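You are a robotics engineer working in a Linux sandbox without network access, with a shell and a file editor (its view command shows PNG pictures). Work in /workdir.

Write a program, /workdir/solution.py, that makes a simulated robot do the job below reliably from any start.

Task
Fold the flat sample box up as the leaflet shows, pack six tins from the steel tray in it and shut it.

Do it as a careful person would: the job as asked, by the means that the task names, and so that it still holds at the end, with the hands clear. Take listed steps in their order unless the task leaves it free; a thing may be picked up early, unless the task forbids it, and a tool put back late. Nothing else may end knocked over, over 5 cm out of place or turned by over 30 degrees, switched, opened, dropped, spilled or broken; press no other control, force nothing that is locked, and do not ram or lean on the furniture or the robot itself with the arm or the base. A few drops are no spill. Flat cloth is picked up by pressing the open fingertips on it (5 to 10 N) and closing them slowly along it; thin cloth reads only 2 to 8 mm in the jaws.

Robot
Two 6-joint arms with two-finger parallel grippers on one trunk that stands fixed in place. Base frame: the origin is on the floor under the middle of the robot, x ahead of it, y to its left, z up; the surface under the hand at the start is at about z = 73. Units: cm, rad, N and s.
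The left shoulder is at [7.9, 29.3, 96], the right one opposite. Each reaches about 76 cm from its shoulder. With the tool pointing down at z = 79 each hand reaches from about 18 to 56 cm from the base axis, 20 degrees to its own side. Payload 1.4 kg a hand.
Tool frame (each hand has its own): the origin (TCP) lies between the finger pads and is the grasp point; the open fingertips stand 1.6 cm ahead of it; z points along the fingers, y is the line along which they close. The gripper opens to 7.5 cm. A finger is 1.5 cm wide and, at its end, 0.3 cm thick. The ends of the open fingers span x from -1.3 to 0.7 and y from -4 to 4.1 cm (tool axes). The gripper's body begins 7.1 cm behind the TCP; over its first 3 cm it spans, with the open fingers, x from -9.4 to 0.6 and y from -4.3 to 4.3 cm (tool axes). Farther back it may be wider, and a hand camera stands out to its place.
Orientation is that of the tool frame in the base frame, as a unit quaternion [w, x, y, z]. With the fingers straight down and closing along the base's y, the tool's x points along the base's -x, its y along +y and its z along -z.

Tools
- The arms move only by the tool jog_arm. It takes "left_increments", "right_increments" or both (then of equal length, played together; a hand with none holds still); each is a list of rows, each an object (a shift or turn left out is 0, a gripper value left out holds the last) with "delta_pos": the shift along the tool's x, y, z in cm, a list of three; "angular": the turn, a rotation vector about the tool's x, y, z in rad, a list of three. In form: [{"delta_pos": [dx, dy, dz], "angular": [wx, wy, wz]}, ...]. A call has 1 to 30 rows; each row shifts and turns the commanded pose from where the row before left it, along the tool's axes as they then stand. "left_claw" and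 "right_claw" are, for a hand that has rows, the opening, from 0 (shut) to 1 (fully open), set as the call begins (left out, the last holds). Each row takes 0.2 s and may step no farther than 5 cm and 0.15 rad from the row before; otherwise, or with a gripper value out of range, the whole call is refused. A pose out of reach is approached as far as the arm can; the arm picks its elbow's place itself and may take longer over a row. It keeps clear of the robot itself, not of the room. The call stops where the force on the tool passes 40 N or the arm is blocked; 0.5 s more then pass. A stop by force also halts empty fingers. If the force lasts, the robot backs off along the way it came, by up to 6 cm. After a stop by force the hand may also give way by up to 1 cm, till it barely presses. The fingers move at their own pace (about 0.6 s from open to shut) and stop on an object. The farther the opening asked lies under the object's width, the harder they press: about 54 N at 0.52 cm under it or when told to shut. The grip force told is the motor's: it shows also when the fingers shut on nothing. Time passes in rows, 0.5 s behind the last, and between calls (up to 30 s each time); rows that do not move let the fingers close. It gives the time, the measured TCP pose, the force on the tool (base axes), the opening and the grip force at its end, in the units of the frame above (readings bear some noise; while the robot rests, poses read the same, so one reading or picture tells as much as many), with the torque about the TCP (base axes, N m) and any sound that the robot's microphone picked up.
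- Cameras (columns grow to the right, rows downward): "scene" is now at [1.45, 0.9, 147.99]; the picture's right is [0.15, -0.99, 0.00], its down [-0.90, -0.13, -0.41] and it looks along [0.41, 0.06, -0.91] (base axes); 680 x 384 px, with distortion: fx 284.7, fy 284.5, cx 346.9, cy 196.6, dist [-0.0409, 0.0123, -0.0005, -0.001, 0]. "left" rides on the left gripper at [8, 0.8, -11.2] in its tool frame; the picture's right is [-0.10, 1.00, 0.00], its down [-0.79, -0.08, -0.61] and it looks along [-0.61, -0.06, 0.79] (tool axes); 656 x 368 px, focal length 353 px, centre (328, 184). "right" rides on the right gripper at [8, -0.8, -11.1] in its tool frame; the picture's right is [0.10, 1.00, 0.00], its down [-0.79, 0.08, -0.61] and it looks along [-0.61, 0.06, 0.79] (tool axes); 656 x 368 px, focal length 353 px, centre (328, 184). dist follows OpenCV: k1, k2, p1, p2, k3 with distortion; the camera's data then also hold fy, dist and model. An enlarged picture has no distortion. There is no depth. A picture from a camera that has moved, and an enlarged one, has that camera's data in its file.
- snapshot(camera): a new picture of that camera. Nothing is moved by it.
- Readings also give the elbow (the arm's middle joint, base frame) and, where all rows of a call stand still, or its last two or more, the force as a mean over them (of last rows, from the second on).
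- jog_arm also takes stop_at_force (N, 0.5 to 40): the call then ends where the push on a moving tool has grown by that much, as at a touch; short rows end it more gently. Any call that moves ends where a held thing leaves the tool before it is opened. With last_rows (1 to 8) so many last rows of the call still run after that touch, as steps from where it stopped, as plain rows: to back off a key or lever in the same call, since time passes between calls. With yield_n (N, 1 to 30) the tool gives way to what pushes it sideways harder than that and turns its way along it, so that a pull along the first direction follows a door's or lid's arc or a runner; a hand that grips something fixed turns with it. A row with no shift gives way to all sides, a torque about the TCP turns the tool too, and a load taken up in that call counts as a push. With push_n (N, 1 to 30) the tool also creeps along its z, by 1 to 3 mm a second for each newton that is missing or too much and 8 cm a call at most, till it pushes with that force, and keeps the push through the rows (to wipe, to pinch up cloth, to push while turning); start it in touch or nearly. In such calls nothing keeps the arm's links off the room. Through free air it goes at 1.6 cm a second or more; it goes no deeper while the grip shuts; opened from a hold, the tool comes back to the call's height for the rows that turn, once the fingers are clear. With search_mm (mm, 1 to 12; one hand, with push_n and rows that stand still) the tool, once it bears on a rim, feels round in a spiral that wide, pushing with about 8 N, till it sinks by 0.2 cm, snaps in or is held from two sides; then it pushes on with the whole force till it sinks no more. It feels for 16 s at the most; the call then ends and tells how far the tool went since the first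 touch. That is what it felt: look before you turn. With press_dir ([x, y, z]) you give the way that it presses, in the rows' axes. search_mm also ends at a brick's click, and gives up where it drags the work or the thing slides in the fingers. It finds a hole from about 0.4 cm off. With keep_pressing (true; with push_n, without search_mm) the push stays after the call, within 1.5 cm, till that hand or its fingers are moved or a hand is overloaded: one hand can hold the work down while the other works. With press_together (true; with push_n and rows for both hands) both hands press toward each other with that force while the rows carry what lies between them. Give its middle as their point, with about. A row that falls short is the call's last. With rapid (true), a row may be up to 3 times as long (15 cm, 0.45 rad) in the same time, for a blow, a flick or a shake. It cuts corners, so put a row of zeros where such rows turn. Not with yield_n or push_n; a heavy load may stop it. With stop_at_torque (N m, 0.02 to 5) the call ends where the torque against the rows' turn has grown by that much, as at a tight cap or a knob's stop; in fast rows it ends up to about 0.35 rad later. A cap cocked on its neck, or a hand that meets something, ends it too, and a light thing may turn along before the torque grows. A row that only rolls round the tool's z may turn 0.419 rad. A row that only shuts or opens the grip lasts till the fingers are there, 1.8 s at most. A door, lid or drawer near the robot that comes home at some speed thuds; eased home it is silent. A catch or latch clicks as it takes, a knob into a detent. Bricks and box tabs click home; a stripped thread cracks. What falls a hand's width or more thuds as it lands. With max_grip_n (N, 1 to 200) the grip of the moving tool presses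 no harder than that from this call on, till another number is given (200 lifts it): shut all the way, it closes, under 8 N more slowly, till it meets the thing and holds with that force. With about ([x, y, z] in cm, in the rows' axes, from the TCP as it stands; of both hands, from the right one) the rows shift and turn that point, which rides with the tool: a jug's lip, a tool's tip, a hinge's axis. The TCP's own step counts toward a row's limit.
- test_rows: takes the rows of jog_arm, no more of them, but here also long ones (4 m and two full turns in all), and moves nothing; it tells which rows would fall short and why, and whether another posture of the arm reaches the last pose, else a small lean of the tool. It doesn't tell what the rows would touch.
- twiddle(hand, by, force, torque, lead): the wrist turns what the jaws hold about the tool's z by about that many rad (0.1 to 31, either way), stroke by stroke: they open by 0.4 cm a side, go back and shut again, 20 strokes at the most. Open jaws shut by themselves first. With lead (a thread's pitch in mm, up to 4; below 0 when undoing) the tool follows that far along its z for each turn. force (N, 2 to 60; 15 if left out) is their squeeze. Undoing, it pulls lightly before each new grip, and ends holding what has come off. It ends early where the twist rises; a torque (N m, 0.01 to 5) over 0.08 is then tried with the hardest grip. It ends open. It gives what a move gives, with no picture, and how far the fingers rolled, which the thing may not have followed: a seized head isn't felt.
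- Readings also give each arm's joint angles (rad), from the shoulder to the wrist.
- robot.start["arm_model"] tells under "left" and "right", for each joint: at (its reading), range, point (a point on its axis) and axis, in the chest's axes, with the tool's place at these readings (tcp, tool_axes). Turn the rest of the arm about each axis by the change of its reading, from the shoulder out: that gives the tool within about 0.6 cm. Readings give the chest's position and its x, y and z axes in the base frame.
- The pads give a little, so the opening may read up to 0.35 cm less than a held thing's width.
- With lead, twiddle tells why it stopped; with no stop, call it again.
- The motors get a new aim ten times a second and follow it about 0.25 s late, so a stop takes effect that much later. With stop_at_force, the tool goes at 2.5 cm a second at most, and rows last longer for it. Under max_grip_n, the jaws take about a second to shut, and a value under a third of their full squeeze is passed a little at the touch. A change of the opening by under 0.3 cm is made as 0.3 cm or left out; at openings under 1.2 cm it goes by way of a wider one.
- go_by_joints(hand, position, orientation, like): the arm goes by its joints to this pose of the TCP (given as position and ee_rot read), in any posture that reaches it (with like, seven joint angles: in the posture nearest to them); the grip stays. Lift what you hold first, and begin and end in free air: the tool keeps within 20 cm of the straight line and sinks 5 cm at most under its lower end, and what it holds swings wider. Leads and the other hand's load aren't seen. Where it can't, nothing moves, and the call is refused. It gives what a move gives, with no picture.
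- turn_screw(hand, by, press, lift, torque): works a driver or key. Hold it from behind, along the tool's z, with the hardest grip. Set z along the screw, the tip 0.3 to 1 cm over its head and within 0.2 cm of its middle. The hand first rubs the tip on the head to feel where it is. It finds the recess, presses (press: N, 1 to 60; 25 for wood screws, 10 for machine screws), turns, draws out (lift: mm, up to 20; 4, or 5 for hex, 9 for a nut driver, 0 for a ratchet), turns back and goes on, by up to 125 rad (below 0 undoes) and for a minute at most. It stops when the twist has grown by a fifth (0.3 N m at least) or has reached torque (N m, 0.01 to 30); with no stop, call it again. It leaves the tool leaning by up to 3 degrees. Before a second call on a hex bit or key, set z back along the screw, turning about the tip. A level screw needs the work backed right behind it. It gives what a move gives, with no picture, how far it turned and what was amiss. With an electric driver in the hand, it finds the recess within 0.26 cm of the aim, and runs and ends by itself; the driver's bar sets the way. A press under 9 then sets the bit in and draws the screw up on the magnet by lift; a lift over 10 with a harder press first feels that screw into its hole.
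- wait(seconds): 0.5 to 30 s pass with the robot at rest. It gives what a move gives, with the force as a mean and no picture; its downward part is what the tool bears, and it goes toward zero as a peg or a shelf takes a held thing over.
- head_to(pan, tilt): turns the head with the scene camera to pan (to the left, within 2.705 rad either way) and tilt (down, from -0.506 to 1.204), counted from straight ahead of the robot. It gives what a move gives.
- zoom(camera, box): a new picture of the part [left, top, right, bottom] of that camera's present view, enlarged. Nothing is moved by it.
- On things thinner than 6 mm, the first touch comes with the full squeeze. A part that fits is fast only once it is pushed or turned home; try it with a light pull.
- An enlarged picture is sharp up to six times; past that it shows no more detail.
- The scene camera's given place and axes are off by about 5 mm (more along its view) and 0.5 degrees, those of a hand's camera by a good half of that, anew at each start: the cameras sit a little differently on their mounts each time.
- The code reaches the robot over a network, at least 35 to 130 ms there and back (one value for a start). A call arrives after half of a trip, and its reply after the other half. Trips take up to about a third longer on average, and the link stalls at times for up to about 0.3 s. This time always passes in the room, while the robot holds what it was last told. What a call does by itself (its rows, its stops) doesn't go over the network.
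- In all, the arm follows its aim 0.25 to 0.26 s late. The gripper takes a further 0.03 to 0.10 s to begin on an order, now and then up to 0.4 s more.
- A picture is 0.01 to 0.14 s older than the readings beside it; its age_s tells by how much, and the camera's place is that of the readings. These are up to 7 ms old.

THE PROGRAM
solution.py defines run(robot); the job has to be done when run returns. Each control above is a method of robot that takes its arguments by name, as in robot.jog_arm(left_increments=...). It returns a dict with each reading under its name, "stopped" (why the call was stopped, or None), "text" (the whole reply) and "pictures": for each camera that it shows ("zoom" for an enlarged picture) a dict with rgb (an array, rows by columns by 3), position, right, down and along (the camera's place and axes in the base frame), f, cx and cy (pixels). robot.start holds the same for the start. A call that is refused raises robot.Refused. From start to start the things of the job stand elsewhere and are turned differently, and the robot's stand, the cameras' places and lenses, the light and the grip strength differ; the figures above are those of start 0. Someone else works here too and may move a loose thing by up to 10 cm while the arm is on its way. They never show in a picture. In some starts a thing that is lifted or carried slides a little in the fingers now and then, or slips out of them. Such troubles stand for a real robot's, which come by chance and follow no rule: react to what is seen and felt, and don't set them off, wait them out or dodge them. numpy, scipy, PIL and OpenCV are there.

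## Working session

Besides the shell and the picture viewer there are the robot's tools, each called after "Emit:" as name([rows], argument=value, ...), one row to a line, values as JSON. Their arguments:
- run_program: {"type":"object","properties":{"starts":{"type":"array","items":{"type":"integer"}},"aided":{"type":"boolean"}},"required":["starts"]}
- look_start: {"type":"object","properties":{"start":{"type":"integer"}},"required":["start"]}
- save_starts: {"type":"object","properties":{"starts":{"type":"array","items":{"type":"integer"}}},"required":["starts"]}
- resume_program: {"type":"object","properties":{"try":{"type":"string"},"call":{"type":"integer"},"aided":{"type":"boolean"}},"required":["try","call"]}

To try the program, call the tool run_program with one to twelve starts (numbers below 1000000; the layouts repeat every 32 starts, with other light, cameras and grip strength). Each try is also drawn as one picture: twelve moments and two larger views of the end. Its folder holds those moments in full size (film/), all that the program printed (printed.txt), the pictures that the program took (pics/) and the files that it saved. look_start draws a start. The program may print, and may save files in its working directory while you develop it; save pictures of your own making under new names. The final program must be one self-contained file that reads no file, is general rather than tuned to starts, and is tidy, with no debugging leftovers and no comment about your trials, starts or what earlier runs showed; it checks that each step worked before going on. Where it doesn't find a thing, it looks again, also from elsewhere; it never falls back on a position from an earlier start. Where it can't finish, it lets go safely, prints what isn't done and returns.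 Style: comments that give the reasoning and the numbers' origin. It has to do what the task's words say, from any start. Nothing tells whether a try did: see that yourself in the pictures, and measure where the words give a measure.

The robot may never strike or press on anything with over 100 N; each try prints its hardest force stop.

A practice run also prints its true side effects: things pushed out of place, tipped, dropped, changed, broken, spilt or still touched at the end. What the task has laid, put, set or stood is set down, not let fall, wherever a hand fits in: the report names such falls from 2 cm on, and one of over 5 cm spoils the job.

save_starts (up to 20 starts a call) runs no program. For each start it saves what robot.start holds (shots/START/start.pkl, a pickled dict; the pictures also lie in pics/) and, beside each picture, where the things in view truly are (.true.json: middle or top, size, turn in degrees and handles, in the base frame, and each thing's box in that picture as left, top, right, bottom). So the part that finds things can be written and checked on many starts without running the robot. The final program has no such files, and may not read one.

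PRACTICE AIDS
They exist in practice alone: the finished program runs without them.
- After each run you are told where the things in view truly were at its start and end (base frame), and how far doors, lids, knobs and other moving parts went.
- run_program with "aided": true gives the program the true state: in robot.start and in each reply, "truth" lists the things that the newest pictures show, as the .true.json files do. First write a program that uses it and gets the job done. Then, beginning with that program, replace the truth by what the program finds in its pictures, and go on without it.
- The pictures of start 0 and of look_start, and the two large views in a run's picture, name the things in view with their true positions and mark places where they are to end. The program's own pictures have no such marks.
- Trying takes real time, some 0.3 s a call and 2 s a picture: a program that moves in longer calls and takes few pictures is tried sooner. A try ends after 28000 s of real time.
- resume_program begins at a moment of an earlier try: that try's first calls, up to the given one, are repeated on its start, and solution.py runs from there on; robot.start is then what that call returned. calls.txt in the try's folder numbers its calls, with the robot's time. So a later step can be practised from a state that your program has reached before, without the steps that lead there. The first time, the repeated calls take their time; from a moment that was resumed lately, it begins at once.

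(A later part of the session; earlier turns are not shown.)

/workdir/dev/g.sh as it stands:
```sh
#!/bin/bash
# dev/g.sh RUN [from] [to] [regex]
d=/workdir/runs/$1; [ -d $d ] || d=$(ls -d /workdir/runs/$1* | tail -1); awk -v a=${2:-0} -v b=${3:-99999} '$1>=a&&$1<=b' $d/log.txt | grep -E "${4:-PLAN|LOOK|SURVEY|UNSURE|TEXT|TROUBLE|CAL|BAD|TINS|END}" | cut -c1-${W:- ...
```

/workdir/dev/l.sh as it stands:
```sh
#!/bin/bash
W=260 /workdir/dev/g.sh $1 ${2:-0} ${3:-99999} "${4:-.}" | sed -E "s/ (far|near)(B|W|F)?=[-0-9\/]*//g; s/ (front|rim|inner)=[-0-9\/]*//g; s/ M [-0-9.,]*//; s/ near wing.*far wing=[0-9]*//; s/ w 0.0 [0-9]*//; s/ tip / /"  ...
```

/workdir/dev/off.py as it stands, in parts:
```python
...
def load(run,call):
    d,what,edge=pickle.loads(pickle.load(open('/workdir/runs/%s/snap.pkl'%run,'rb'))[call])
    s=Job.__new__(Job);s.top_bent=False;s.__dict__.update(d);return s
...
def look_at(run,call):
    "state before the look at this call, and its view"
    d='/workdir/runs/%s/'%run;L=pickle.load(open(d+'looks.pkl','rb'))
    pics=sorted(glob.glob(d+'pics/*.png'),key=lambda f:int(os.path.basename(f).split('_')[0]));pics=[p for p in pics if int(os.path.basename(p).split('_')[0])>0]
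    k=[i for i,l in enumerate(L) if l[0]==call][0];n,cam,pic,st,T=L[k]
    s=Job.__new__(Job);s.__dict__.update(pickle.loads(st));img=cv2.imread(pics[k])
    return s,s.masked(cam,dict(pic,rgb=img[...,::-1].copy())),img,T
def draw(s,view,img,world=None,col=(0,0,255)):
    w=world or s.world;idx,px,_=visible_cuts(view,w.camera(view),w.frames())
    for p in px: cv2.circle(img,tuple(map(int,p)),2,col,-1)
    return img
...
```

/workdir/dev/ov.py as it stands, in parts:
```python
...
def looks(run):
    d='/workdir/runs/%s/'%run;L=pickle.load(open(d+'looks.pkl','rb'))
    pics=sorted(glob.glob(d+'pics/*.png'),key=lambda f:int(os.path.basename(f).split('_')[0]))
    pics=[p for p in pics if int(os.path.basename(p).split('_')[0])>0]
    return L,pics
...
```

View /workdir/runs/073_start90/film.png

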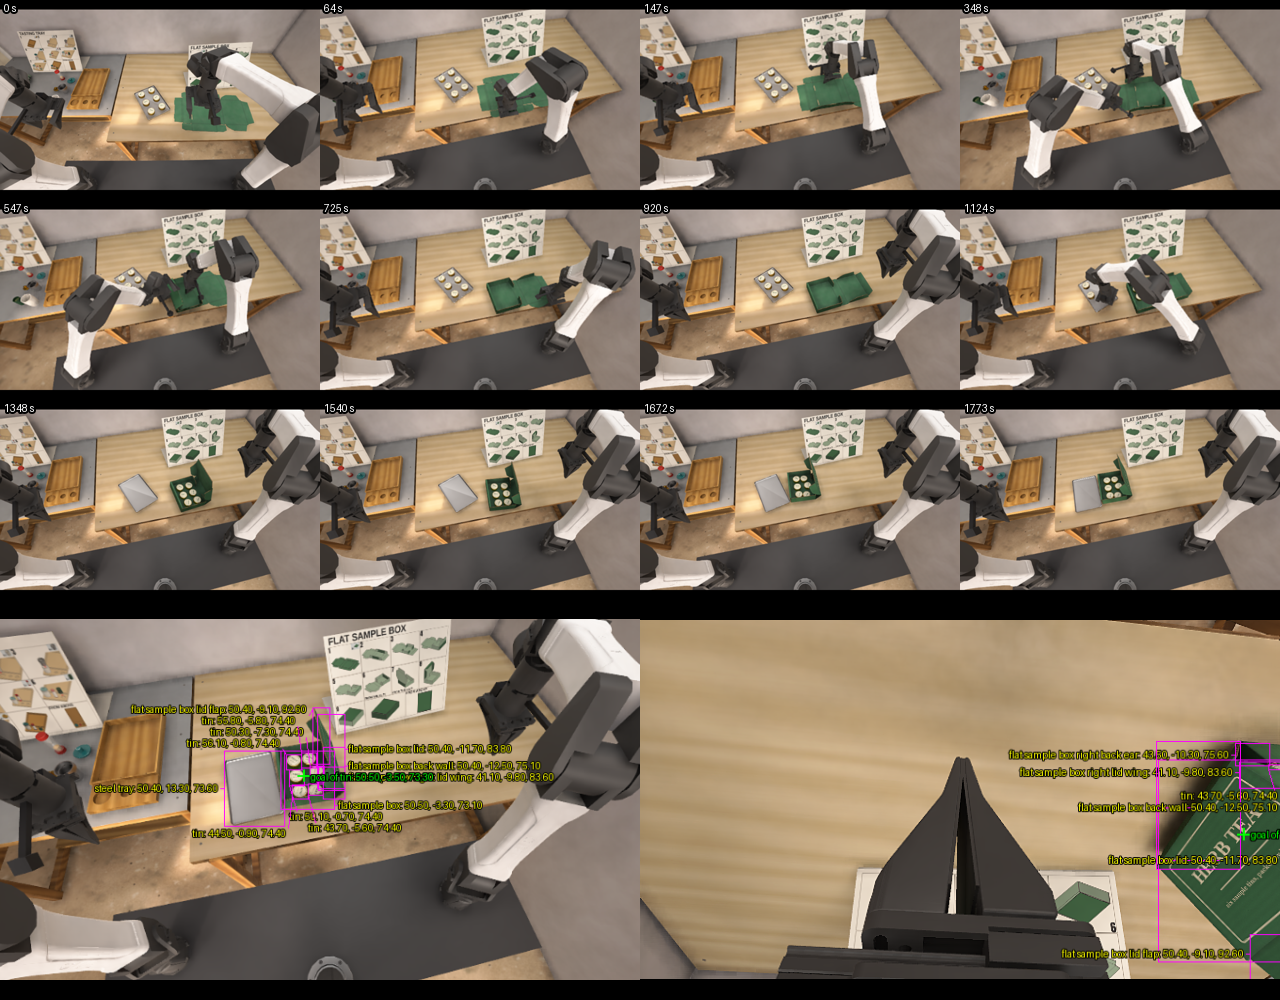

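```bash
cd /workdir; dev/l.sh 073_start90 868 950; sed -n 224,266p dev/src/h_skills.py;  sed -n 461,520p dev/src/h_skills.py; sed -n 600,630p dev/src/h_skills.py
```

```text
868 SURVEY  180/197 w0/528 s169 box 41.0,-20.8,6.7  back=37 flap=47
868 TINS 6 edge 29.8 tray 57,10,24 stand ['67,-63,95,-16'] loose 0 packed ['-5.8,-3.7', '5.2,-3.1', '5.6,2.5', '-5.9,2.4', '-0.3,-3.4', '-0.0,2.5']
868 STEP shutting the lid t=1241 real=2287
868 PLAN right m-0.8 z 0.5,0.7,-0.5 | at -0,8,7 z -0.1,-0.7,-0.7 | left m0.2 z -0.0,-0.3,-1.0
869 l -0.1,7.0,9.0 z -0.07,-0.66,-0.74 e 0.2,0.1,0.2 F -2,2,2
870 check l 57/61 w0/162 s53 box 41.6,-21.5,6.0  back=37 flap=47
871 l -0.3,6.6,6.6 z -0.08,-0.67,-0.74 e 0.0,0.1,0.4 F -4,4,2
872 l -0.2,6.5,5.7 z -0.07,-0.67,-0.74 e 0.1,0.0,0.4 F -4,3,2
873 l -0.2,6.3,5.3 z -0.08,-0.68,-0.73 e 0.2,-0.2,0.7 F -3,4,4
874 l -0.0,6.0,5.1 z -0.07,-0.69,-0.72 e 0.4,-0.5,1.1 F -4,4,5
875 l 0.0,5.7,5.0 z -0.08,-0.71,-0.70 e 0.4,-0.8,1.7 F 1,2,6
876 l -0.0,5.6,4.9 z -0.09,-0.72,-0.69 e 0.4,-1.0,2.2 F -3,7,12
877 l 0.4,6.1,4.5 z -0.05,-0.68,-0.73 e 0.6,-4.0,4.9 F -2,0,18
878 r -4.4,-23.4,10.0 z 0.50,0.68,-0.54 e -0.1,-0.0,-0.1 F -2,6,1
879 check r 30/35 w5/39 s23 box 41.2,-21.2,5.8  back=37 flap=46
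880 r -2.6,-21.1,6.3 z 0.50,0.68,-0.53 e -0.1,-0.1,-0.0 F -0,-0,2
881 r -2.5,-15.4,10.8 z 0.50,0.68,-0.54 e -0.1,-0.2,-0.4 F 4,-6,-4
882 r -2.6,-11.1,13.0 z 0.50,0.68,-0.54 e -0.0,-0.3,-0.5 F 1,-6,-1
883 r -2.4,-5.9,13.6 z 0.50,0.67,-0.55 e 0.2,-0.3,-0.2 F 3,-6,-2
884 r -2.5,-3.4,12.4 z 0.51,0.60,-0.62 e 0.3,-0.3,-0.1 F 4,-5,-0
885 r -2.5,-1.7,11.1 z 0.50,0.56,-0.66 e 0.4,-0.3,-0.0 F 3,-4,-0
886 l 0.2,12.2,7.3 z -0.07,-0.66,-0.75 e 0.2,-0.0,0.1 F 4,-4,-2
887 r -2.5,-0.5,9.7 z 0.50,0.51,-0.70 e 0.4,-0.0,0.2 F -0,-2,3
888 l -2.3,12.1,8.3 z -0.01,-0.30,-0.95 e 0.2,-0.2,0.5 F -5,5,0
889 check l BAD 10/16 w20/64 s-4 box 41.2,-21.2,5.8  back=89 lid=59 flap=46
890 r -2.5,-0.2,9.2 z 0.50,0.50,-0.70 e 0.4,-0.0,0.1 F -1,-1,3
891 l -2.2,9.7,8.3 z -0.01,-0.30,-0.95 e 0.3,-0.1,0.4 F -6,6,-0
892 l -2.5,8.4,7.8 z 0.00,-0.29,-0.96 e 0.3,0.1,0.4 F -6,8,-1
893 l -2.4,7.8,7.0 z 0.01,-0.27,-0.96 e 0.3,0.5,0.4 F -0,2,2
894 l -2.5,7.1,6.3 z 0.00,-0.27,-0.96 e 0.3,0.8,0.2 F 3,0,2
895 l -2.4,6.5,5.9 z -0.00,-0.28,-0.96 e 0.3,1.3,-0.1 F 5,-3,0
896 l -2.5,6.0,6.0 z 0.00,-0.29,-0.96 e 0.4,1.4,-0.4 F -4,11,-3
897 r -2.5,0.0,9.0 z 0.50,0.49,-0.71 e 0.4,-0.0,0.4 F -2,-7,9
897 l -2.4,6.2,5.8 z 0.01,-0.28,-0.96 e 0.5,1.6,-0.4 F -0,6,-3
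898 r -2.4,0.4,8.1 z 0.51,0.47,-0.72 e 0.6,0.0,0.6 F -6,-6,12
898 l -2.7,6.7,5.3 z -0.00,-0.27,-0.96 e 0.3,2.3,-0.9 F 5,0,-6
899 TEXT ['stopped in row 1 (right hand): the force on the tool passed its limit at 40 N (the readings are from after the stop); the commanded pose is
899 r -2.2,0.7,8.1 z 0.51,0.48,-0.71 e 0.0,0.0,0.0 F -2,-1,4
899 l -2.7,6.9,5.8 z -0.01,-0.26,-0.97 e 0.0,0.0,0.0 F -3,5,1
899 TROUBLE stopped in row 1 (right hand): the force on the tool passed its limit at 40 N (the readings are from after the stop); the commanded pose i
900 l -2.7,6.9,5.8 z -0.01,-0.26,-0.97 e -0.0,0.1,-0.0 F -3,4,-0
901 l -2.6,7.7,10.2 z -0.00,-0.28,-0.96 e 0.1,-0.5,-0.4 F -3,2,-2
902 r -2.1,0.6,8.0 z 0.52,0.47,-0.72 e 0.0,-0.0,-0.0 F -2,0,2
903 r -4.1,-1.4,11.9 z 0.51,0.45,-0.73 e 0.0,-0.2,-0.4 F 2,1,-3
904 l -5.0,59.8,23.0 z 0.01,-0.02,-1.00 e 0.2,-0.2,-1.3 F 4,1,2
905 l -5.2,60.1,24.4 z -0.00,-0.00,-1.00 e -0.1,-0.0,0.0 F -3,-0,-1
906 r -11.7,-23.6,24.7 z -0.00,-0.02,-1.00 e -0.1,0.1,0.3 F -4,3,-2
908 SURVEY  159/177 w0/336 s145 r-79 box 41.1,-20.5,7.1  back=48 lid=45 flap=52
908 TINS 6 edge 29.8 tray 57,10,24 stand ['67,-63,95,-17'] loose 0 packed ['-5.8,-3.7', '5.2,-3.1', '5.6,2.5', '-5.9,2.4', '-0.3,-3.4', '-0.0,2.5']
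908 STEP shutting the lid t=1294 real=2380
908 PLAN right m0.7 z 0.3,0.7,-0.7 | at 0,8,7 z 0.3,-0.6,-0.7 | left m0.2 z -0.0,-0.3,-1.0
909 l -0.1,7.2,8.8 z 0.25,-0.61,-0.75 e -0.7,0.1,0.1 F -0,-2,2
910 l 0.6,7.0,8.7 z 0.26,-0.62,-0.74 e 0.0,-0.1,-0.0 F -4,4,0
911 check l 91/100 w0/325 s84 box 41.2,-21.0,6.8  back=48 lid=45 flap=52
912 l 0.8,6.7,6.2 z 0.26,-0.62,-0.74 e 0.1,-0.1,-0.0 F -4,6,2
913 l 0.7,6.7,5.5 z 0.26,-0.62,-0.74 e 0.0,-0.1,-0.0 F -3,3,2
914 l 0.8,6.6,5.2 z 0.26,-0.62,-0.74 e 0.1,-0.2,0.1 F -1,1,2
915 l 1.0,6.4,5.1 z 0.27,-0.63,-0.73 e 0.3,-0.3,0.3 F 1,-1,3
916 l 1.0,6.2,4.9 z 0.27,-0.63,-0.73 e 0.3,-0.5,0.5 F 0,1,5
917 l 1.1,6.1,4.6 z 0.27,-0.64,-0.72 e 0.4,-0.7,0.7 F -2,2,6
918 l 1.2,5.9,4.6 z 0.27,-0.65,-0.71 e 0.4,-0.8,0.9 F 0,0,5
919 l 1.2,5.8,4.3 z 0.27,-0.65,-0.71 e 0.6,-1.0,1.1 F -1,1,6
920 l 1.4,6.3,3.8 z 0.29,-0.63,-0.72 e 2.2,-5.0,3.9 F -1,1,17
921 r -3.6,-14.6,16.7 z 0.25,0.67,-0.70 e -0.2,0.0,0.1 F -2,3,-0
922 check r 27/27 w1/99 s26 box 41.0,-20.8,6.1  back=48 lid=45 flap=52
923 r -2.8,-12.4,12.2 z 0.25,0.67,-0.70 e -0.3,-0.2,0.0 F -1,-0,2
924 r -2.6,-8.0,12.4 z 0.25,0.67,-0.70 e -0.3,-0.2,-0.4 F 1,-3,-1
925 r -2.4,-4.9,12.6 z 0.26,0.64,-0.73 e -0.1,-0.1,-0.3 F 3,-2,-0
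926 r -2.5,-2.1,11.4 z 0.26,0.59,-0.77 e -0.1,-0.1,-0.3 F 5,-3,-0
927 r -2.5,-2.2,11.4 z 0.26,0.59,-0.76 e -0.1,-0.2,-0.3 F 4,-2,-0
928 r -2.6,-1.4,10.9 z 0.26,0.58,-0.77 e -0.1,-0.1,-0.3 F 1,-1,-1
929 l 0.9,12.5,7.1 z 0.27,-0.61,-0.74 e 0.1,-0.0,-0.3 F 4,-6,-2
930 r -2.5,-0.4,9.7 z 0.25,0.55,-0.80 e -0.1,0.1,0.0 F 2,-1,2
931 l -2.4,12.0,7.7 z 0.01,-0.30,-0.95 e 0.1,-0.1,0.0 F -4,5,0
932 check l 12/18 w4/64 s5 box 41.0,-20.8,5.6  back=93 lid=54 flap=52
933 r -2.6,-0.0,9.0 z 0.26,0.54,-0.80 e -0.1,0.1,-0.0 F 5,-1,-0
934 l -2.3,9.6,7.8 z 0.01,-0.30,-0.95 e 0.1,-0.1,0.1 F -4,5,-0
935 l -2.3,8.1,7.7 z -0.00,-0.29,-0.96 e 0.3,-0.1,0.2 F -2,3,2
936 l -2.7,7.6,6.7 z -0.01,-0.28,-0.96 e 0.1,0.1,0.0 F -5,7,-0
937 l -2.7,7.2,6.3 z -0.00,-0.28,-0.96 e -0.1,0.6,-0.1 F -4,7,-0
938 l -2.5,6.4,6.1 z 0.00,-0.28,-0.96 e -0.1,0.9,-0.2 F 6,-7,-1
939 r -2.6,0.0,8.7 z 0.26,0.53,-0.81 e -0.2,-0.1,0.1 F -2,-4,6
939 l -2.6,6.3,5.5 z 0.01,-0.28,-0.96 e -0.2,1.2,-0.6 F -6,12,-2
940 r -2.6,0.5,8.2 z 0.26,0.53,-0.81 e -0.3,0.0,0.5 F -5,-5,16
940 l -2.6,7.2,5.3 z -0.00,-0.24,-0.97 e -0.3,2.5,-1.1 F 3,2,-5
941 r -2.7,0.6,7.2 z 0.25,0.50,-0.83 e -0.4,0.1,0.6 F -2,-9,19
941 l -2.7,8.2,4.8 z -0.00,-0.20,-0.98 e -0.6,4.6,-2.1 F 1,14,-10
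942 r -2.5,0.2,6.8 z 0.26,0.48,-0.84 e -0.3,-0.2,0.3 F -1,-7,11
943 r -2.3,0.2,6.0 z 0.27,0.46,-0.85 e -0.0,-0.5,-0.2 F 3,-3,2
944 l -2.4,9.8,8.6 z 0.00,-0.30,-0.95 e 0.1,-0.2,-0.2 F 7,-8,-1
945 r -2.2,1.2,5.7 z 0.27,0.50,-0.82 e 0.2,0.0,0.4 F 0,-4,11
946 r -2.3,1.1,5.5 z 0.26,0.51,-0.82 e 0.5,0.4,0.7 F -2,-5,16
947 r -2.7,0.7,7.7 z 0.26,0.47,-0.84 e -0.1,-0.0,-0.3 F -0,-0,-2
948 r -2.6,-4.3,16.7 z 0.25,0.46,-0.85 e -0.1,-0.0,-0.4 F -0,1,-3
949 l -5.0,59.5,24.0 z 0.01,-0.01,-1.00 e 0.3,-0.1,-0.4 F 4,0,1
950 r -11.5,-24.0,24.7 z -0.01,-0.02,-1.00 e -0.1,0.3,0.3 F -5,3,-2
        self.play({hand: [pressing(min(lean, 20), OPEN, 5), pressing(4, OPEN, 4), pressing(4, OPEN, 0),
                          self.command(hand, plan.pose(box, 4, OPEN, length + 1.5))]}, 14, **{claw: 1.0})

    def plan_hold(self, box, hand, points, stages, touched=(), moves=()):
        """At which of these points (box frame) this hand can press, near the floor's middle and clear of the other hand's work."""
        away = np.linalg.norm(points[:, :2] * [2, 1], axis=1)
        points = apply(box, points)
        points, away = (a[points[:, 0] > self.room.edge + 2.5] for a in (points, away))
        turns = leanings((0, 15, 30, 42), 12, 8)  # leaning farther, the lower fingertip digs in and takes the card along
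        tips = finger_edges(0)
        heights = turns[:, 2] @ tips.T
        bearing = heights < heights.min(1, keepdims=True) + 0.02
        lowest = bearing @ tips / bearing.sum(1, keepdims=True)
        turns, lowest = turns[lowest[:, 2] > 1.5], lowest[lowest[:, 2] > 1.5]
        down = frames_of(turns, points[:, None] - np.einsum("cij,cj->ci", turns, lowest)).reshape(-1, 4, 4)
        cost = np.arccos(-down[:, 2, 2].clip(-1, 1)) + 0.04 * np.repeat(away, len(turns))
        poses = np.repeat(down[:, None], len(stages) + 1, 1)
        poses[:, 0, 2, 3] += 3
        poses[:, len(stages) + 1 - len(moves):, :3, 3] += np.reshape(moves, (-1, 3)) @ box[:3, :3].T
        lying = [name for name in NET if all(stage.frames[name][2, 2] > 0.999 for stage in stages)]
        found = self.choose(hand, poses, [Stage(0, stage.frames, ("table", "tin", *lying, *touched), stage.other) for stage in stages[:1] + stages], cost)
        return found and (found[0], inverse(box) @ down[found[1]])

    def hold(self, hand, place, force, drop=0.0):
        """Press on the card with shut fingers at a pose in the box frame, or so far below it, unless they do so already."""
        if hand in self.held and np.less(gap_between(self.held[hand], self.world.box() @ place), (1.2, 0.1)).all():
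            return
        self.unhold(OTHER[hand])
        self.approach(hand, shifted(place, 3 * Z), 0)
        pose = self.world.box() @ place
        pose = shifted(pose, 0.5 * pose[:3, 2] * [1, 1, 0] - drop * Z)  # a leaning fingertip creeps back as it takes the load
        for _ in range(2):
            self.move(hand, shifted(pose, 0.5 * Z), speed=7)
            self.held[hand] = self.bear_down(hand, pose, apply(pose, TIP * Z), force)
            stray = apply(self.world.tool(hand), TIP * Z) - apply(pose, TIP * Z)
            if stray[2] > -2:
                return
            # It has slipped off a wall's top, and tries again a little farther to the other side.
            del self.held[hand]
            self.move(hand, [self.world.tool(hand), shifted(pose, stray * [1, 1, 0] + 2 * Z), shifted(pose, 2 * Z)], speed=8)
            pose = shifted(pose, -0.5 * unit(stray * [1, 1, 0]))
        raise Trouble("the fingertips slip off the card")

    def plan_lift(self, box):
        """One hand takes the lid by its flap and raises the back wall by it.

        The flap is sprung to stay about upright, since the arm can't follow it as it leans.
        """
        course = [(0, 0, 77), (10, 9, 58), (25, 11, 48), (45, 11, 42), (65, 11, 33), (80, 11, 27), (91, 11, 22), (66, 5, 36), (40, -1, 48)]
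        shapes = [{}] + [dict(zip(("back", "lid", "flap"), step)) for step in course if step[0] > min(self.angle("back"), 30) - 8]
        plans = self.gripping(box, "flap", -Y, dict.fromkeys((1, -1), (0, -30.3)), shapes, 3.4)
        for plan in filter(None, plans):  # the chain of panels is kept taut, or it would buckle at the lid's crease
            plan.poses[3:-2, :3, 3] += 0.6 * unit((plan.poses[3:-2, :3, 3] - NET["back"].pivot) * [0, 1, 1])
        return self.with_holder(box, plans, self.tin_tops())

    def lid_pushes(self, box, place, course):
        """Shut fingers push the lid, at a place along and from its crease, through a course of the back wall's and the lid's angles."""
        shapes = [{}] + [{"back": back, "lid": lid} for back, lid in course]
        shares = np.interp([0] + [back + lid for back, lid in course], (100, 170), (0, 1))
        options = [(first, flip, skew) for first in (45, 52, 37) for flip in (1, -1) for skew in (0, 15, -15, 30, -30)]
        turns = np.array([[jaw_turn(box[:3, 1], first + share * (30 - first), flip, skew) for share in shares] for first, flip, skew in options])
        poses, stages, normals, cost = self.following(box, "lid", (place[0], -RIM_V - place[1]), shapes, turns, [0] * len(shapes), touched=("flap",), care=0.01)
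        cost += np.array([abs(skew) / 70 + abs(45 - first) / 30 for first, _, skew in options])
        return [self.best_push(box, hand, poses, stages, normals, cost) for hand in HANDS]

    def plan_close(self, box):
        """One hand pushes the lid shut; the other holds the front wall till the wings have entered, and then tucks the flap in."""
        angles = self.world.angles()
        course = [(angles["back"] + share * (89 - angles["back"]), max(lid, angles["lid"])) for share, lid in ((0.33, 5), (0.66, 11), (1, 17), (1, 35), (1, 50))]
        best = None
        for along in (-2.5, 0):
            for push in filter(None, self.lid_pushes(box, (along, LID_LEVER), course + SHUTTING)):
                first = Push(push.merit, push.hand, push.poses[:-len(SHUTTING)], push.stages[:-len(SHUTTING)], None)
                held, tuck = self.with_holder(box, [first], WALL_TOP, DOUBLE_WALL), self.plan_tuck(box, push, along)
                if held and tuck and (best is None or push.merit + tuck.merit > best[0]):
                    best = push.merit + tuck.merit, (push, held[1], tuck)

    def plan_tuck(self, box, push, middle):
        """The flat of an upright finger bends the flap in by its edge, and guides it down behind the front wall.

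        Only the flap's spring and its rubbing on that wall keep the lid shut, so it is bent no farther than it must be.
        """
        def edge(back, lid, flap):
            return apply(self.folded(np.eye(4), back=back, lid=lid, flap=flap)["flap"], [0, FLAP_END, 0])

        flaps = np.arange(self.world.angles()["flap"], 120)
        tucked = [flaps[np.argmax([edge(*step, flap)[1] < TUCK_V for flap in flaps])] for step in SHUTTING]
        steps = [(0, flaps[0])] * 2 + [(0, flaps[0] + share * (tucked[0] - flaps[0])) for share in (0.3, 0.6, 0.8, 1)] + list(enumerate(tucked))[1:]
        points = np.array([edge(*SHUTTING[k], flap) for k, flap in steps])
        points[:2] = points[2] * [1, 0, 1] + np.outer(points[0, 1] + np.array([3.5, 1.0]), Y)
        points[:, 2] = np.maximum(points[:, 2], WALL_HEIGHT + 2.1)
        points[-2:] += [[0, 2.5, 0.5], [0, 4, 3]]
        options = [(along, lean, flip, skew) for along in (0, 2.5, -2.5, 5, -5) for lean in (-10, -17) for flip in (1, -1) for skew in (0, 15, -15, 30, -30)]
        poses = []
        for along, lean, flip, skew in options:
            turn = jaw_turn(Y, lean, flip, skew)
            poses.append(box @ frames_of(turn, points + along * X - turn @ [0, -0.5 * flip, TIP - 1.5]))
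        sweep = self.sweep(box, push)[-len(SHUTTING):]
        stages = [Stage(0, self.folded(box, back=SHUTTING[k][0], lid=SHUTTING[k][1], flap=flap), ("flap", "lid"), sweep[k]) for k, flap in steps]
        cost = np.array([abs(along - middle) / 10 + abs(lean + 10) / 25 + abs(skew) / 60 for along, lean, _, skew in options])
        return self.best_push(box, OTHER[push.hand], np.array(poses), stages, [-box[:3, 1]] * len(stages), cost)

        self.unhold(hand)

    def close(self, push, tuck):
        """With the front wall held, push the lid over. The holder then lets go, and tucks the flap in as the lid comes down."""
        hand, other, first = push.hand, tuck.hand, len(push.poses) - len(SHUTTING)
        self.push(push, first)
        held, box = self.held.pop(other), self.world.box()
        rise = TABLE_Z + WALL_HEIGHT + 1.4 - apply(held, TIP * Z)[2]  # a fingertip that has slipped inside would hook the wall
        self.move(other, [shifted(held, box[:3, :3] @ way) for way in ([0, 0, 0], [0, 0.4, rise], [0, 1, rise], [0, 6, rise + 0.6])], speed=8)
        self.lead(push, [first])
        shapes = [{"back": back, "lid": lid} for back, lid in ((89, 59), (90, 53), (84, 66))]  # the wings' roots hold it a little short
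        self.world = self.world.supposing(shapes[0])
        self.travel(other, box @ tuck.poses[0])
        self.check(other, shapes)
        box = self.world.box()
        # The flap is in only for the lid's last 15 degrees, so the rest of the push is reckoned from where the lid is seen to stand.
        short = np.clip(sum(SHUTTING[0]) - self.angle("back", "lid"), -3, 10)
        push.poses[first:, :3, 3] += (inverse(box) @ self.world.tool(hand) - push.poses[first])[:3, 3] + LID_LEVER * rad(short) * push.normals[first:]
        self.lead(push, [first])
        self.move(other, box @ tuck.poses[1], speed=6)
        self.lead(tuck, range(2, 6))
        for k in (1, 2, 3):
            self.steer({hand: box @ push.poses[first + k], other: box @ tuck.poses[5 + k]}, speed=5)
        self.lead(push, [first + 3, first + 4])
        self.move(other, box @ tuck.poses[-2:], speed=7)
        self.lead(push, [first + 5])
        down = box @ push.poses[-1]
        self.move(hand, [down, shifted(down, 3 * Z)], speed=4)
        self.move(hand, shifted(down, 12 * Z - 5 * box[:3, 1]), speed=8)

    def plan_drag(self, box, goal):
```

```bash
cd /workdir; for r in 95 68 85 94; do echo == $r; n=$(grep "STEP shutting" runs/073_start$r/log.txt | sed -n 2p | cut -d' ' -f1); dev/l.sh 073_start$r $n 9999 | awk '/check l/{c++} c>=2||/PLAN/' | awk '/SURVEY/{print;exit} 1' | grep -v "59\.\|24\.[0-9] z" | sed -E 's/ z [-0-9.,]*//' | cut -c1-100; done; grep -n "def steer" -A32 dev/src/f_rig.py; sed -n 48,54p dev/src/h_skills.py; grep -n "FINGER = " -B3 -A6 dev/src/*.py
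```

```text
== 95
751 PLAN right m-0.8 | at 0,8,7 z -0.0,-0.7,-0.7 | left m-0.1 z 0.3,-0.3,-0.9
770 check l 32/39 w11/103 s19 box 41.7,-24.3,1.9  back=83 lid=67 flap=46
771 r -2.8,-0.2,9.4 e 0.2,-0.3,0.5 F 4,-2,-0
772 l -2.1,9.9,7.9 e -0.0,0.2,0.0 F -6,8,1
773 l -2.2,9.2,7.4 e -0.1,1.1,-0.5 F -7,11,-1
774 l -2.2,9.0,7.5 e -0.2,1.7,-0.9 F -6,15,-2
775 l -2.3,7.8,6.9 e -0.3,2.0,-1.1 F 1,2,-0
776 l -2.3,6.6,6.6 e -0.4,1.8,-1.1 F 7,-5,-2
777 l -2.2,6.2,6.3 e -0.5,1.9,-1.0 F -6,12,-2
778 r -2.7,0.0,9.1 e 0.3,-0.3,0.7 F -4,-5,11
778 l -2.2,6.1,5.7 e -0.5,2.0,-1.1 F -8,14,-4
779 r -2.7,0.3,8.5 e 0.3,-0.2,0.9 F -3,-6,12
779 l -2.2,6.5,5.3 e -0.6,2.4,-1.8 F 5,-2,-4
780 r -2.6,0.4,7.5 e 0.5,-0.4,0.8 F -1,-4,7
780 l -2.2,6.5,5.7 e -0.7,2.8,-2.0 F -2,5,-5
781 r -2.6,0.2,7.3 e 0.6,-0.6,0.6 F -4,-3,7
782 r -2.6,0.4,7.1 e 0.8,-0.7,0.7 F -2,-7,11
783 l -1.9,10.0,8.5 e 0.1,0.0,-0.3 F 7,-8,-1
784 r -3.1,0.9,5.5 e 0.4,-0.5,0.5 F -0,-1,5
785 r -3.0,0.7,8.7 e -0.3,-0.2,0.1 F 3,-0,-4
786 r -3.0,-4.4,17.5 e -0.1,-0.3,-0.0 F -1,2,-2
790 SURVEY  61/73 w0/163 s55 r35 box 41.1,-23.2,3.3  back=89 lid=93 flap=87
== 68
763 PLAN right m-0.4 | at -0,8,7 z -0.1,-0.7,-0.7 | left m0.2 z 0.0,-0.3,-1.0
782 check l 21/26 w5/81 s14 box 43.1,-20.2,4.3  back=87 lid=59 flap=48
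783 r -2.5,0.1,9.0 e 0.1,0.0,0.2 F 5,-3,-0
784 l -2.6,10.0,7.5 e -0.0,0.2,-0.3 F -7,8,1
785 l -2.6,9.3,7.4 e -0.1,1.2,-0.7 F -8,13,-1
786 l -2.5,9.1,7.6 e -0.2,1.9,-1.0 F -8,14,-3
787 l -2.6,7.9,6.7 e -0.3,2.3,-1.3 F -3,9,-2
788 l -2.5,7.0,6.3 e -0.3,2.5,-1.5 F -6,12,-5
789 l -2.6,5.6,6.2 e -0.3,2.2,-1.5 F 3,1,-2
790 r -2.6,0.3,8.6 e 0.1,0.0,0.6 F -4,-5,11
790 l -2.5,5.8,5.8 e -0.4,2.0,-1.5 F -6,11,-3
791 r -2.6,0.4,7.8 e 0.1,0.1,0.6 F 1,-6,11
791 l -2.5,6.2,5.8 e -0.4,2.2,-1.6 F 6,-0,-5
792 r -2.5,0.5,7.0 e 0.2,0.0,0.6 F -1,-5,10
792 l -2.6,6.3,5.8 e -0.5,2.5,-1.6 F -1,7,-4
793 r -2.5,0.5,7.0 e 0.2,-0.0,0.5 F 1,-5,11
794 r -2.5,0.6,6.6 e 0.3,-0.0,0.6 F -2,-5,12
795 l -2.4,9.9,8.2 e 0.0,-0.1,-0.6 F 5,-6,-1
796 r -2.5,0.8,5.2 e 0.2,0.1,0.4 F -5,-0,5
797 r -2.6,0.7,7.8 e 0.0,-0.1,-0.1 F -0,1,-3
798 r -2.4,-4.4,16.9 e 0.2,-0.1,-0.2 F 5,-1,1
802 SURVEY  54/65 w0/162 s48 r29 box 42.5,-18.8,4.5  back=87 lid=93 flap=87
== 85
689 PLAN right m-0.4 | at 0,8,7 z -0.0,-0.7,-0.7 | left m0.1 z 0.3,-0.2,-1.0
708 check l 30/39 w1/100 s22 box 40.3,-22.7,1.5  back=83 lid=63 flap=45
709 r -2.7,-0.1,8.9 e 0.2,0.3,0.6 F 3,-1,1
710 l -1.8,10.0,7.8 e 0.3,-0.1,-0.1 F -5,8,-0
711 l -2.2,9.1,7.8 e 0.4,0.5,-0.2 F -5,11,0
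712 l -2.1,9.1,7.7 e 0.4,1.0,-0.4 F -7,12,-2
713 l -2.3,8.2,6.9 e 0.3,1.5,-0.5 F 3,1,0
714 l -2.3,7.4,6.2 e 0.2,1.9,-0.7 F -7,15,-2
715 l -2.3,6.5,6.0 e 0.0,2.2,-1.0 F -7,18,-3
716 r -2.6,-0.0,8.7 e 0.2,0.2,0.9 F -0,-5,8
716 l -2.3,6.1,5.9 e -0.1,2.1,-1.0 F -6,13,-3
717 r -2.7,0.1,7.6 e 0.1,0.1,0.8 F -1,-3,7
717 l -2.4,6.3,5.7 e -0.4,2.3,-1.2 F 3,-3,-2
718 r -2.6,0.2,6.9 e 0.1,-0.1,0.7 F -0,-3,5
718 l -2.0,6.1,5.9 e -0.3,2.1,-1.2 F 8,-8,-2
719 r -2.6,0.1,6.8 e 0.1,-0.3,0.5 F -4,-2,6
720 r -2.7,0.4,6.5 e 0.2,-0.4,0.6 F -1,-5,6
721 l -1.8,10.1,8.5 e 0.3,-0.1,-0.4 F 5,-7,0
722 r -2.6,0.8,5.0 e 0.2,-0.1,0.5 F -0,-2,6
723 r -2.5,0.7,8.1 e 0.1,0.1,0.2 F -1,-1,-4
724 r -2.5,-4.4,17.1 e 0.1,-0.1,0.1 F 0,1,-3
728 SURVEY  56/67 w0/165 s51 r36 box 40.1,-22.3,1.2  back=88 lid=93 flap=87
== 94
639 PLAN right m-0.4 | at -0,8,7 z 0.1,-0.7,-0.7 | left m-0.4 z 0.3,-0.3,-0.9
659 check l 15/18 w7/68 s8 box 39.5,-25.5,-6.9  back=91 lid=59 flap=45
660 r 0.1,-0.6,9.4 e 0.3,0.2,0.3 F 2,-1,2
661 l -2.1,9.7,8.1 e 0.0,-0.2,0.2 F -5,5,-1
662 l -2.1,9.1,7.7 e -0.1,0.6,-0.0 F -1,1,0
663 l -2.2,8.9,7.4 e -0.1,1.1,-0.6 F -3,6,-2
664 l -2.2,8.2,6.9 e -0.3,1.7,-0.7 F -8,12,-1
665 l -2.3,7.7,6.8 e -0.4,1.9,-0.9 F -8,12,-3
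666 l -2.2,6.9,6.4 e -0.5,2.0,-1.1 F -11,15,-4
667 l -2.3,6.0,6.1 e -0.6,2.0,-1.2 F -10,15,-4
668 r 0.1,-0.3,9.1 e 0.3,0.2,0.6 F -1,-5,10
668 l -2.2,5.9,5.9 e -0.7,1.8,-1.0 F 5,-3,-3
669 r 0.0,-0.0,8.3 e 0.4,0.2,0.6 F -0,-6,9
669 l -2.3,6.4,5.4 e -0.8,2.2,-1.5 F -7,9,-5
670 r -0.0,-0.0,7.2 e 0.4,0.1,0.4 F -3,-3,7
670 l -2.1,6.3,5.9 e -0.9,2.4,-1.6 F -3,8,-4
671 r 0.1,-0.0,7.3 e 0.5,-0.0,0.2 F 4,-4,6
672 r 0.0,0.2,7.2 e 0.6,-0.1,0.5 F -1,-6,11
673 l -2.1,9.8,8.7 e 0.1,-0.2,-0.1 F 7,-6,0
674 r 0.0,0.6,5.5 e 0.5,0.1,0.3 F 2,-1,5
675 r 0.0,0.6,8.3 e 0.0,0.1,-0.2 F 2,-1,-2
676 r 0.0,-4.6,17.4 e 0.0,-0.1,-0.1 F -2,1,-2
680 SURVEY  57/69 w2/157 s50 r22 box 39.3,-24.7,-6.3  back=89 lid=93 flap=87
154:    def steer(self, targets, speed=7, push=None, **options):
155-        """A step to true poses under a load that changes slowly, as that of a yielding crease does.
156-
157-        Each joint is commanded as far beyond its goal as it last trailed its command.
158-        """
159-        paths = {}
160-        for hand, pose in targets.items():
161-            trail = arm_angles(hand, self.aim[hand])[0] - arm_angles(hand, read_pose(self.last, hand))[0]
162-            reading = self.command(hand, pose, (push or {}).get(hand))
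163-            q = arm_angles(hand, reading)[0]
164-            paths[hand] = [arm_chain(hand, q + trail)[0] @ inverse(arm_chain(hand, q)[0]) @ reading]
165-        return self.play(paths, speed, **options)
166-
167-    def here(self, hand):
168-        """The true pose at which the tool is meant to rest."""
169-        return self.world.pose_for(hand, self.aim[hand])
170-
171-    def balls(self, hand):
172-        return arm_balls(hand, self.world.tool(hand), self.world.true_joints(hand), self.world.opening[hand])
173-
174-    def route(self, hand, goal, opening):
175-        """The shortest clear way, as poses with the room round each: straight in the joints, by way of a place near each end."""
176-        ends = np.array([self.here(hand), goal])
177-        stage = Stage(opening, self.world.frames(), other=self.balls(OTHER[hand]))
178-        tight = self.room.clearance(hand, ends, arm_angles(hand, ends)[0], stage)
179-
180-        def line(a, b, pitch):
181-            """Poses so many radians apart, and the room round each."""
182-            q = np.linspace(a, b, 2 + int(np.abs(b - a).max() / pitch))[1:]
183-            poses = np.array([arm_chain(hand, angles)[0] for angles in q])
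184-            return poses, self.room.clearance(hand, poses, q, stage)
185-
186-        def clear(a, b):
def jaw_turn(out, lean, flip, skew):
    """Tool axes with the jaws closing across a crease; a positive lean points the fingers outward."""
    z = np.sin(rad(lean)) * out - np.cos(rad(lean)) * Z
    y = flip * (np.cos(rad(lean)) * out + np.sin(rad(lean)) * Z)
    return np.column_stack([np.cross(y, z), y, z]) @ rot(Y * rad(skew))


dev/src/d_arm.py-57-
dev/src/d_arm.py-58-# The hand in its tool frame, from the robot's description and its outline in the
dev/src/d_arm.py-59-# hand cameras. A finger's cross sections: z, x from, x to, thickness.
dev/src/d_arm.py:60:FINGER = ((1.6, -0.6, 0.7, 0.28), (-1.4, -4.1, 0.7, 0.8), (-6.2, -9.4, 0.7, 2.5))
dev/src/d_arm.py-61-TIP, OPEN = 1.6, 7.5  # the fingertips' lead over the TCP, and the widest opening
dev/src/d_arm.py-62-
dev/src/d_arm.py-63-
dev/src/d_arm.py-64-def box_corners(x, y, z):
dev/src/d_arm.py-65-    return np.array([[a, b, c] for a in x for b in y for c in z], float)
dev/src/d_arm.py-66-
--
dev/src/e_zroom.py-25-LINK_RADII = np.array([6, 6, 6, 6.5, 5.5, 5, 5, 5, 5])
dev/src/e_zroom.py-26-RADII = np.r_[HAND_BALLS[:, 3], LINK_RADII]
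dev/src/e_zroom.py-27-KEEP = np.r_[HAND_BALLS[:, 4], np.full(len(LINK_RADII), 1.5)]
dev/src/e_zroom.py:28:ON_FINGER = np.r_[HAND_BALLS[:, 5] != 0, np.zeros(len(LINK_RADII), bool)]
dev/src/e_zroom.py-29-AT_TIP = np.r_[HAND_BALLS[:, 2] > 0, np.zeros(len(LINK_RADII), bool)]
dev/src/e_zroom.py-30-ON_HAND = np.arange(len(RADII)) < len(HAND_BALLS)
dev/src/e_zroom.py-31-# The robot stops its arms well short of each other and of its body; test_rows tells by how much.
dev/src/e_zroom.py-32-APART = RADII + np.r_[np.where(HAND_BALLS[:-5, 5] != 0, 1.25, 1.5), 1.25, 3.5, 1, 1, 1, np.full(len(LINK_RADII), 2.1)]
dev/src/e_zroom.py-33-BULKY = (RADII > 0.7) | (np.r_[HAND_BALLS[:, 2], LINK_RADII * 0] > 1)
dev/src/e_zroom.py-34-PLATE_FRONT, PLATE_TOP = 16.5, 91  # of the plate that carries the arms
```

```bash
cd /workdir; dev/l.sh 073_start90 575 600 | cut -c1-110; dev/l.sh 073_start90 648 659 | cut -c1-110;  cat > dev/t.py <<'EOF'
exec(open('/workdir/dev/off.py').read())
ims=[]
for run,call in [('073_start90',889),('073_start90',932),('073_start95',770),('073_start68',782)]:
    s,v,img,T=look_at(run,call)
    L=pickle.load(open('/workdir/runs/%s/looks.pkl'%run,'rb'))
    img=np.clip(255*(img/255.)**0.6,0,255).astype(np.uint8)
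    ims.append(draw(s,v,img))
cv2.imwrite('/workdir/dev/o.png',np.vstack([np.hstack(ims[:2]),np.hstack(ims[2:])]))
EOF
python3 dev/t.py
```

```text
575 LOOK r 76/87 w0/302 s70 box 41.3,-20.4,5.8  flap=56
575 STEP pressing the far back ear home t=804 real=1548
575 PLAN right m0.9 z 0.0,0.3,-0.9 | at -7,7,7 z 0.1,-0.2,-1.0
576 r -11.9,-24.6,24.3 z -0.00,-0.01,-1.00 e 0.0,-0.1,-0.0 F 4,-2,3 w 7.44 0
578 l -7.0,6.5,9.1 z 0.09,-0.25,-0.96 e -0.6,-0.1,0.7 F -3,6,0
579 l -6.4,6.5,8.4 z 0.10,-0.24,-0.97 e -0.1,-0.1,-0.1 F -4,9,1
580 check l 92/100 w0/419 s85 box 41.8,-20.7,5.4  flap=56
581 l -6.2,6.4,6.1 z 0.11,-0.24,-0.96 e 0.0,-0.1,0.1 F -1,1,1
582 l -6.2,6.4,5.3 z 0.11,-0.24,-0.96 e 0.0,-0.1,0.1 F 0,0,1
583 l -6.2,6.5,5.0 z 0.11,-0.24,-0.97 e 0.0,-0.1,0.3 F -2,1,5
584 l -6.1,6.4,4.8 z 0.12,-0.24,-0.96 e 0.1,-0.2,0.5 F 0,-4,9
585 l -7.1,7.5,3.7 z 0.07,-0.20,-0.98 e 0.5,-0.7,0.3 F -0,-0,3
586 l -7.2,7.7,3.1 z 0.06,-0.19,-0.98 e 0.4,-0.5,0.2 F -0,2,3
587 l -7.2,7.7,2.7 z 0.06,-0.19,-0.98 e 0.4,-0.5,0.2 F 2,-5,5
588 l -7.1,7.7,2.6 z 0.06,-0.19,-0.98 e 0.4,-0.5,0.5 F -0,0,6
589 l -7.1,7.6,2.4 z 0.07,-0.20,-0.98 e 0.5,-0.7,0.6 F 0,0,9
590 l -6.8,7.4,2.0 z 0.08,-0.21,-0.98 e 0.8,-0.9,0.6 F -0,3,7
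591 l -6.2,6.2,7.5 z 0.11,-0.24,-0.96 e 0.1,-0.2,0.0 F -4,9,0
592 l -6.0,6.0,5.8 z 0.10,-0.24,-0.97 e 0.0,-0.1,-0.1 F -3,7,1
593 l -6.0,5.9,5.3 z 0.10,-0.24,-0.97 e 0.1,-0.2,0.1 F 0,0,2
594 l -6.1,5.9,4.8 z 0.10,-0.24,-0.96 e 0.0,-0.2,0.0 F 0,2,1
595 l -6.0,5.8,4.4 z 0.11,-0.24,-0.96 e -0.0,-0.2,0.0 F 1,-1,2
596 l -5.9,5.9,3.9 z 0.11,-0.24,-0.96 e 0.0,-0.2,0.0 F -1,0,1
597 l -6.1,5.9,3.4 z 0.10,-0.24,-0.97 e 0.0,-0.2,-0.0 F -1,1,2
598 l -5.9,5.9,3.1 z 0.11,-0.24,-0.96 e 0.1,-0.2,0.1 F 0,-0,2
599 l -6.1,5.9,2.5 z 0.10,-0.24,-0.97 e 0.0,-0.2,0.1 F 1,1,1
600 l -6.0,5.9,2.1 z 0.10,-0.24,-0.97 e 0.1,-0.2,0.0 F -0,-0,1
600 TROUBLE nothing to press on ['flatten_ear', 'hold', 'bear_down']
648 TINS 6 edge 29.8 tray 57,8,28 stand ['67,-63,95,-16'] loose 6 packed []
648 PLAN right m0.6 z 0.0,0.3,-0.9 | at -4,8,7 z 0.7,-0.1,-0.7
649 l -2.5,7.4,8.7 z 0.67,-0.08,-0.74 e -0.1,-0.1,-0.0 F -1,2,1
650 check l 31/36 w4/129 s24 box 41.4,-20.5,4.9  flap=54
651 l -2.1,7.4,6.4 z 0.67,-0.07,-0.74 e -0.1,-0.1,0.1 F 0,-1,1
652 l -2.2,7.3,5.6 z 0.67,-0.07,-0.74 e -0.1,-0.1,0.1 F -1,0,2
653 l -2.3,7.4,5.1 z 0.67,-0.07,-0.74 e -0.1,-0.1,-0.0 F -1,5,2
654 l -2.2,7.3,4.9 z 0.67,-0.07,-0.74 e -0.0,-0.2,0.2 F -1,0,3
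655 l -2.2,7.3,4.4 z 0.67,-0.07,-0.74 e -0.1,-0.1,0.0 F -2,2,2
656 l -2.1,7.4,4.1 z 0.67,-0.07,-0.74 e 0.0,-0.1,0.1 F -0,1,1
657 l -2.1,7.4,3.7 z 0.67,-0.07,-0.74 e 0.0,-0.1,0.0 F -1,1,1
658 l -2.1,7.4,3.2 z 0.67,-0.07,-0.74 e -0.0,-0.1,-0.0 F -2,2,2
659 l -2.1,7.3,2.9 z 0.67,-0.07,-0.74 e -0.0,-0.1,0.0 F -2,-1,2
659 TROUBLE nothing to press on ['flatten_ear', 'hold', 'bear_down']
```

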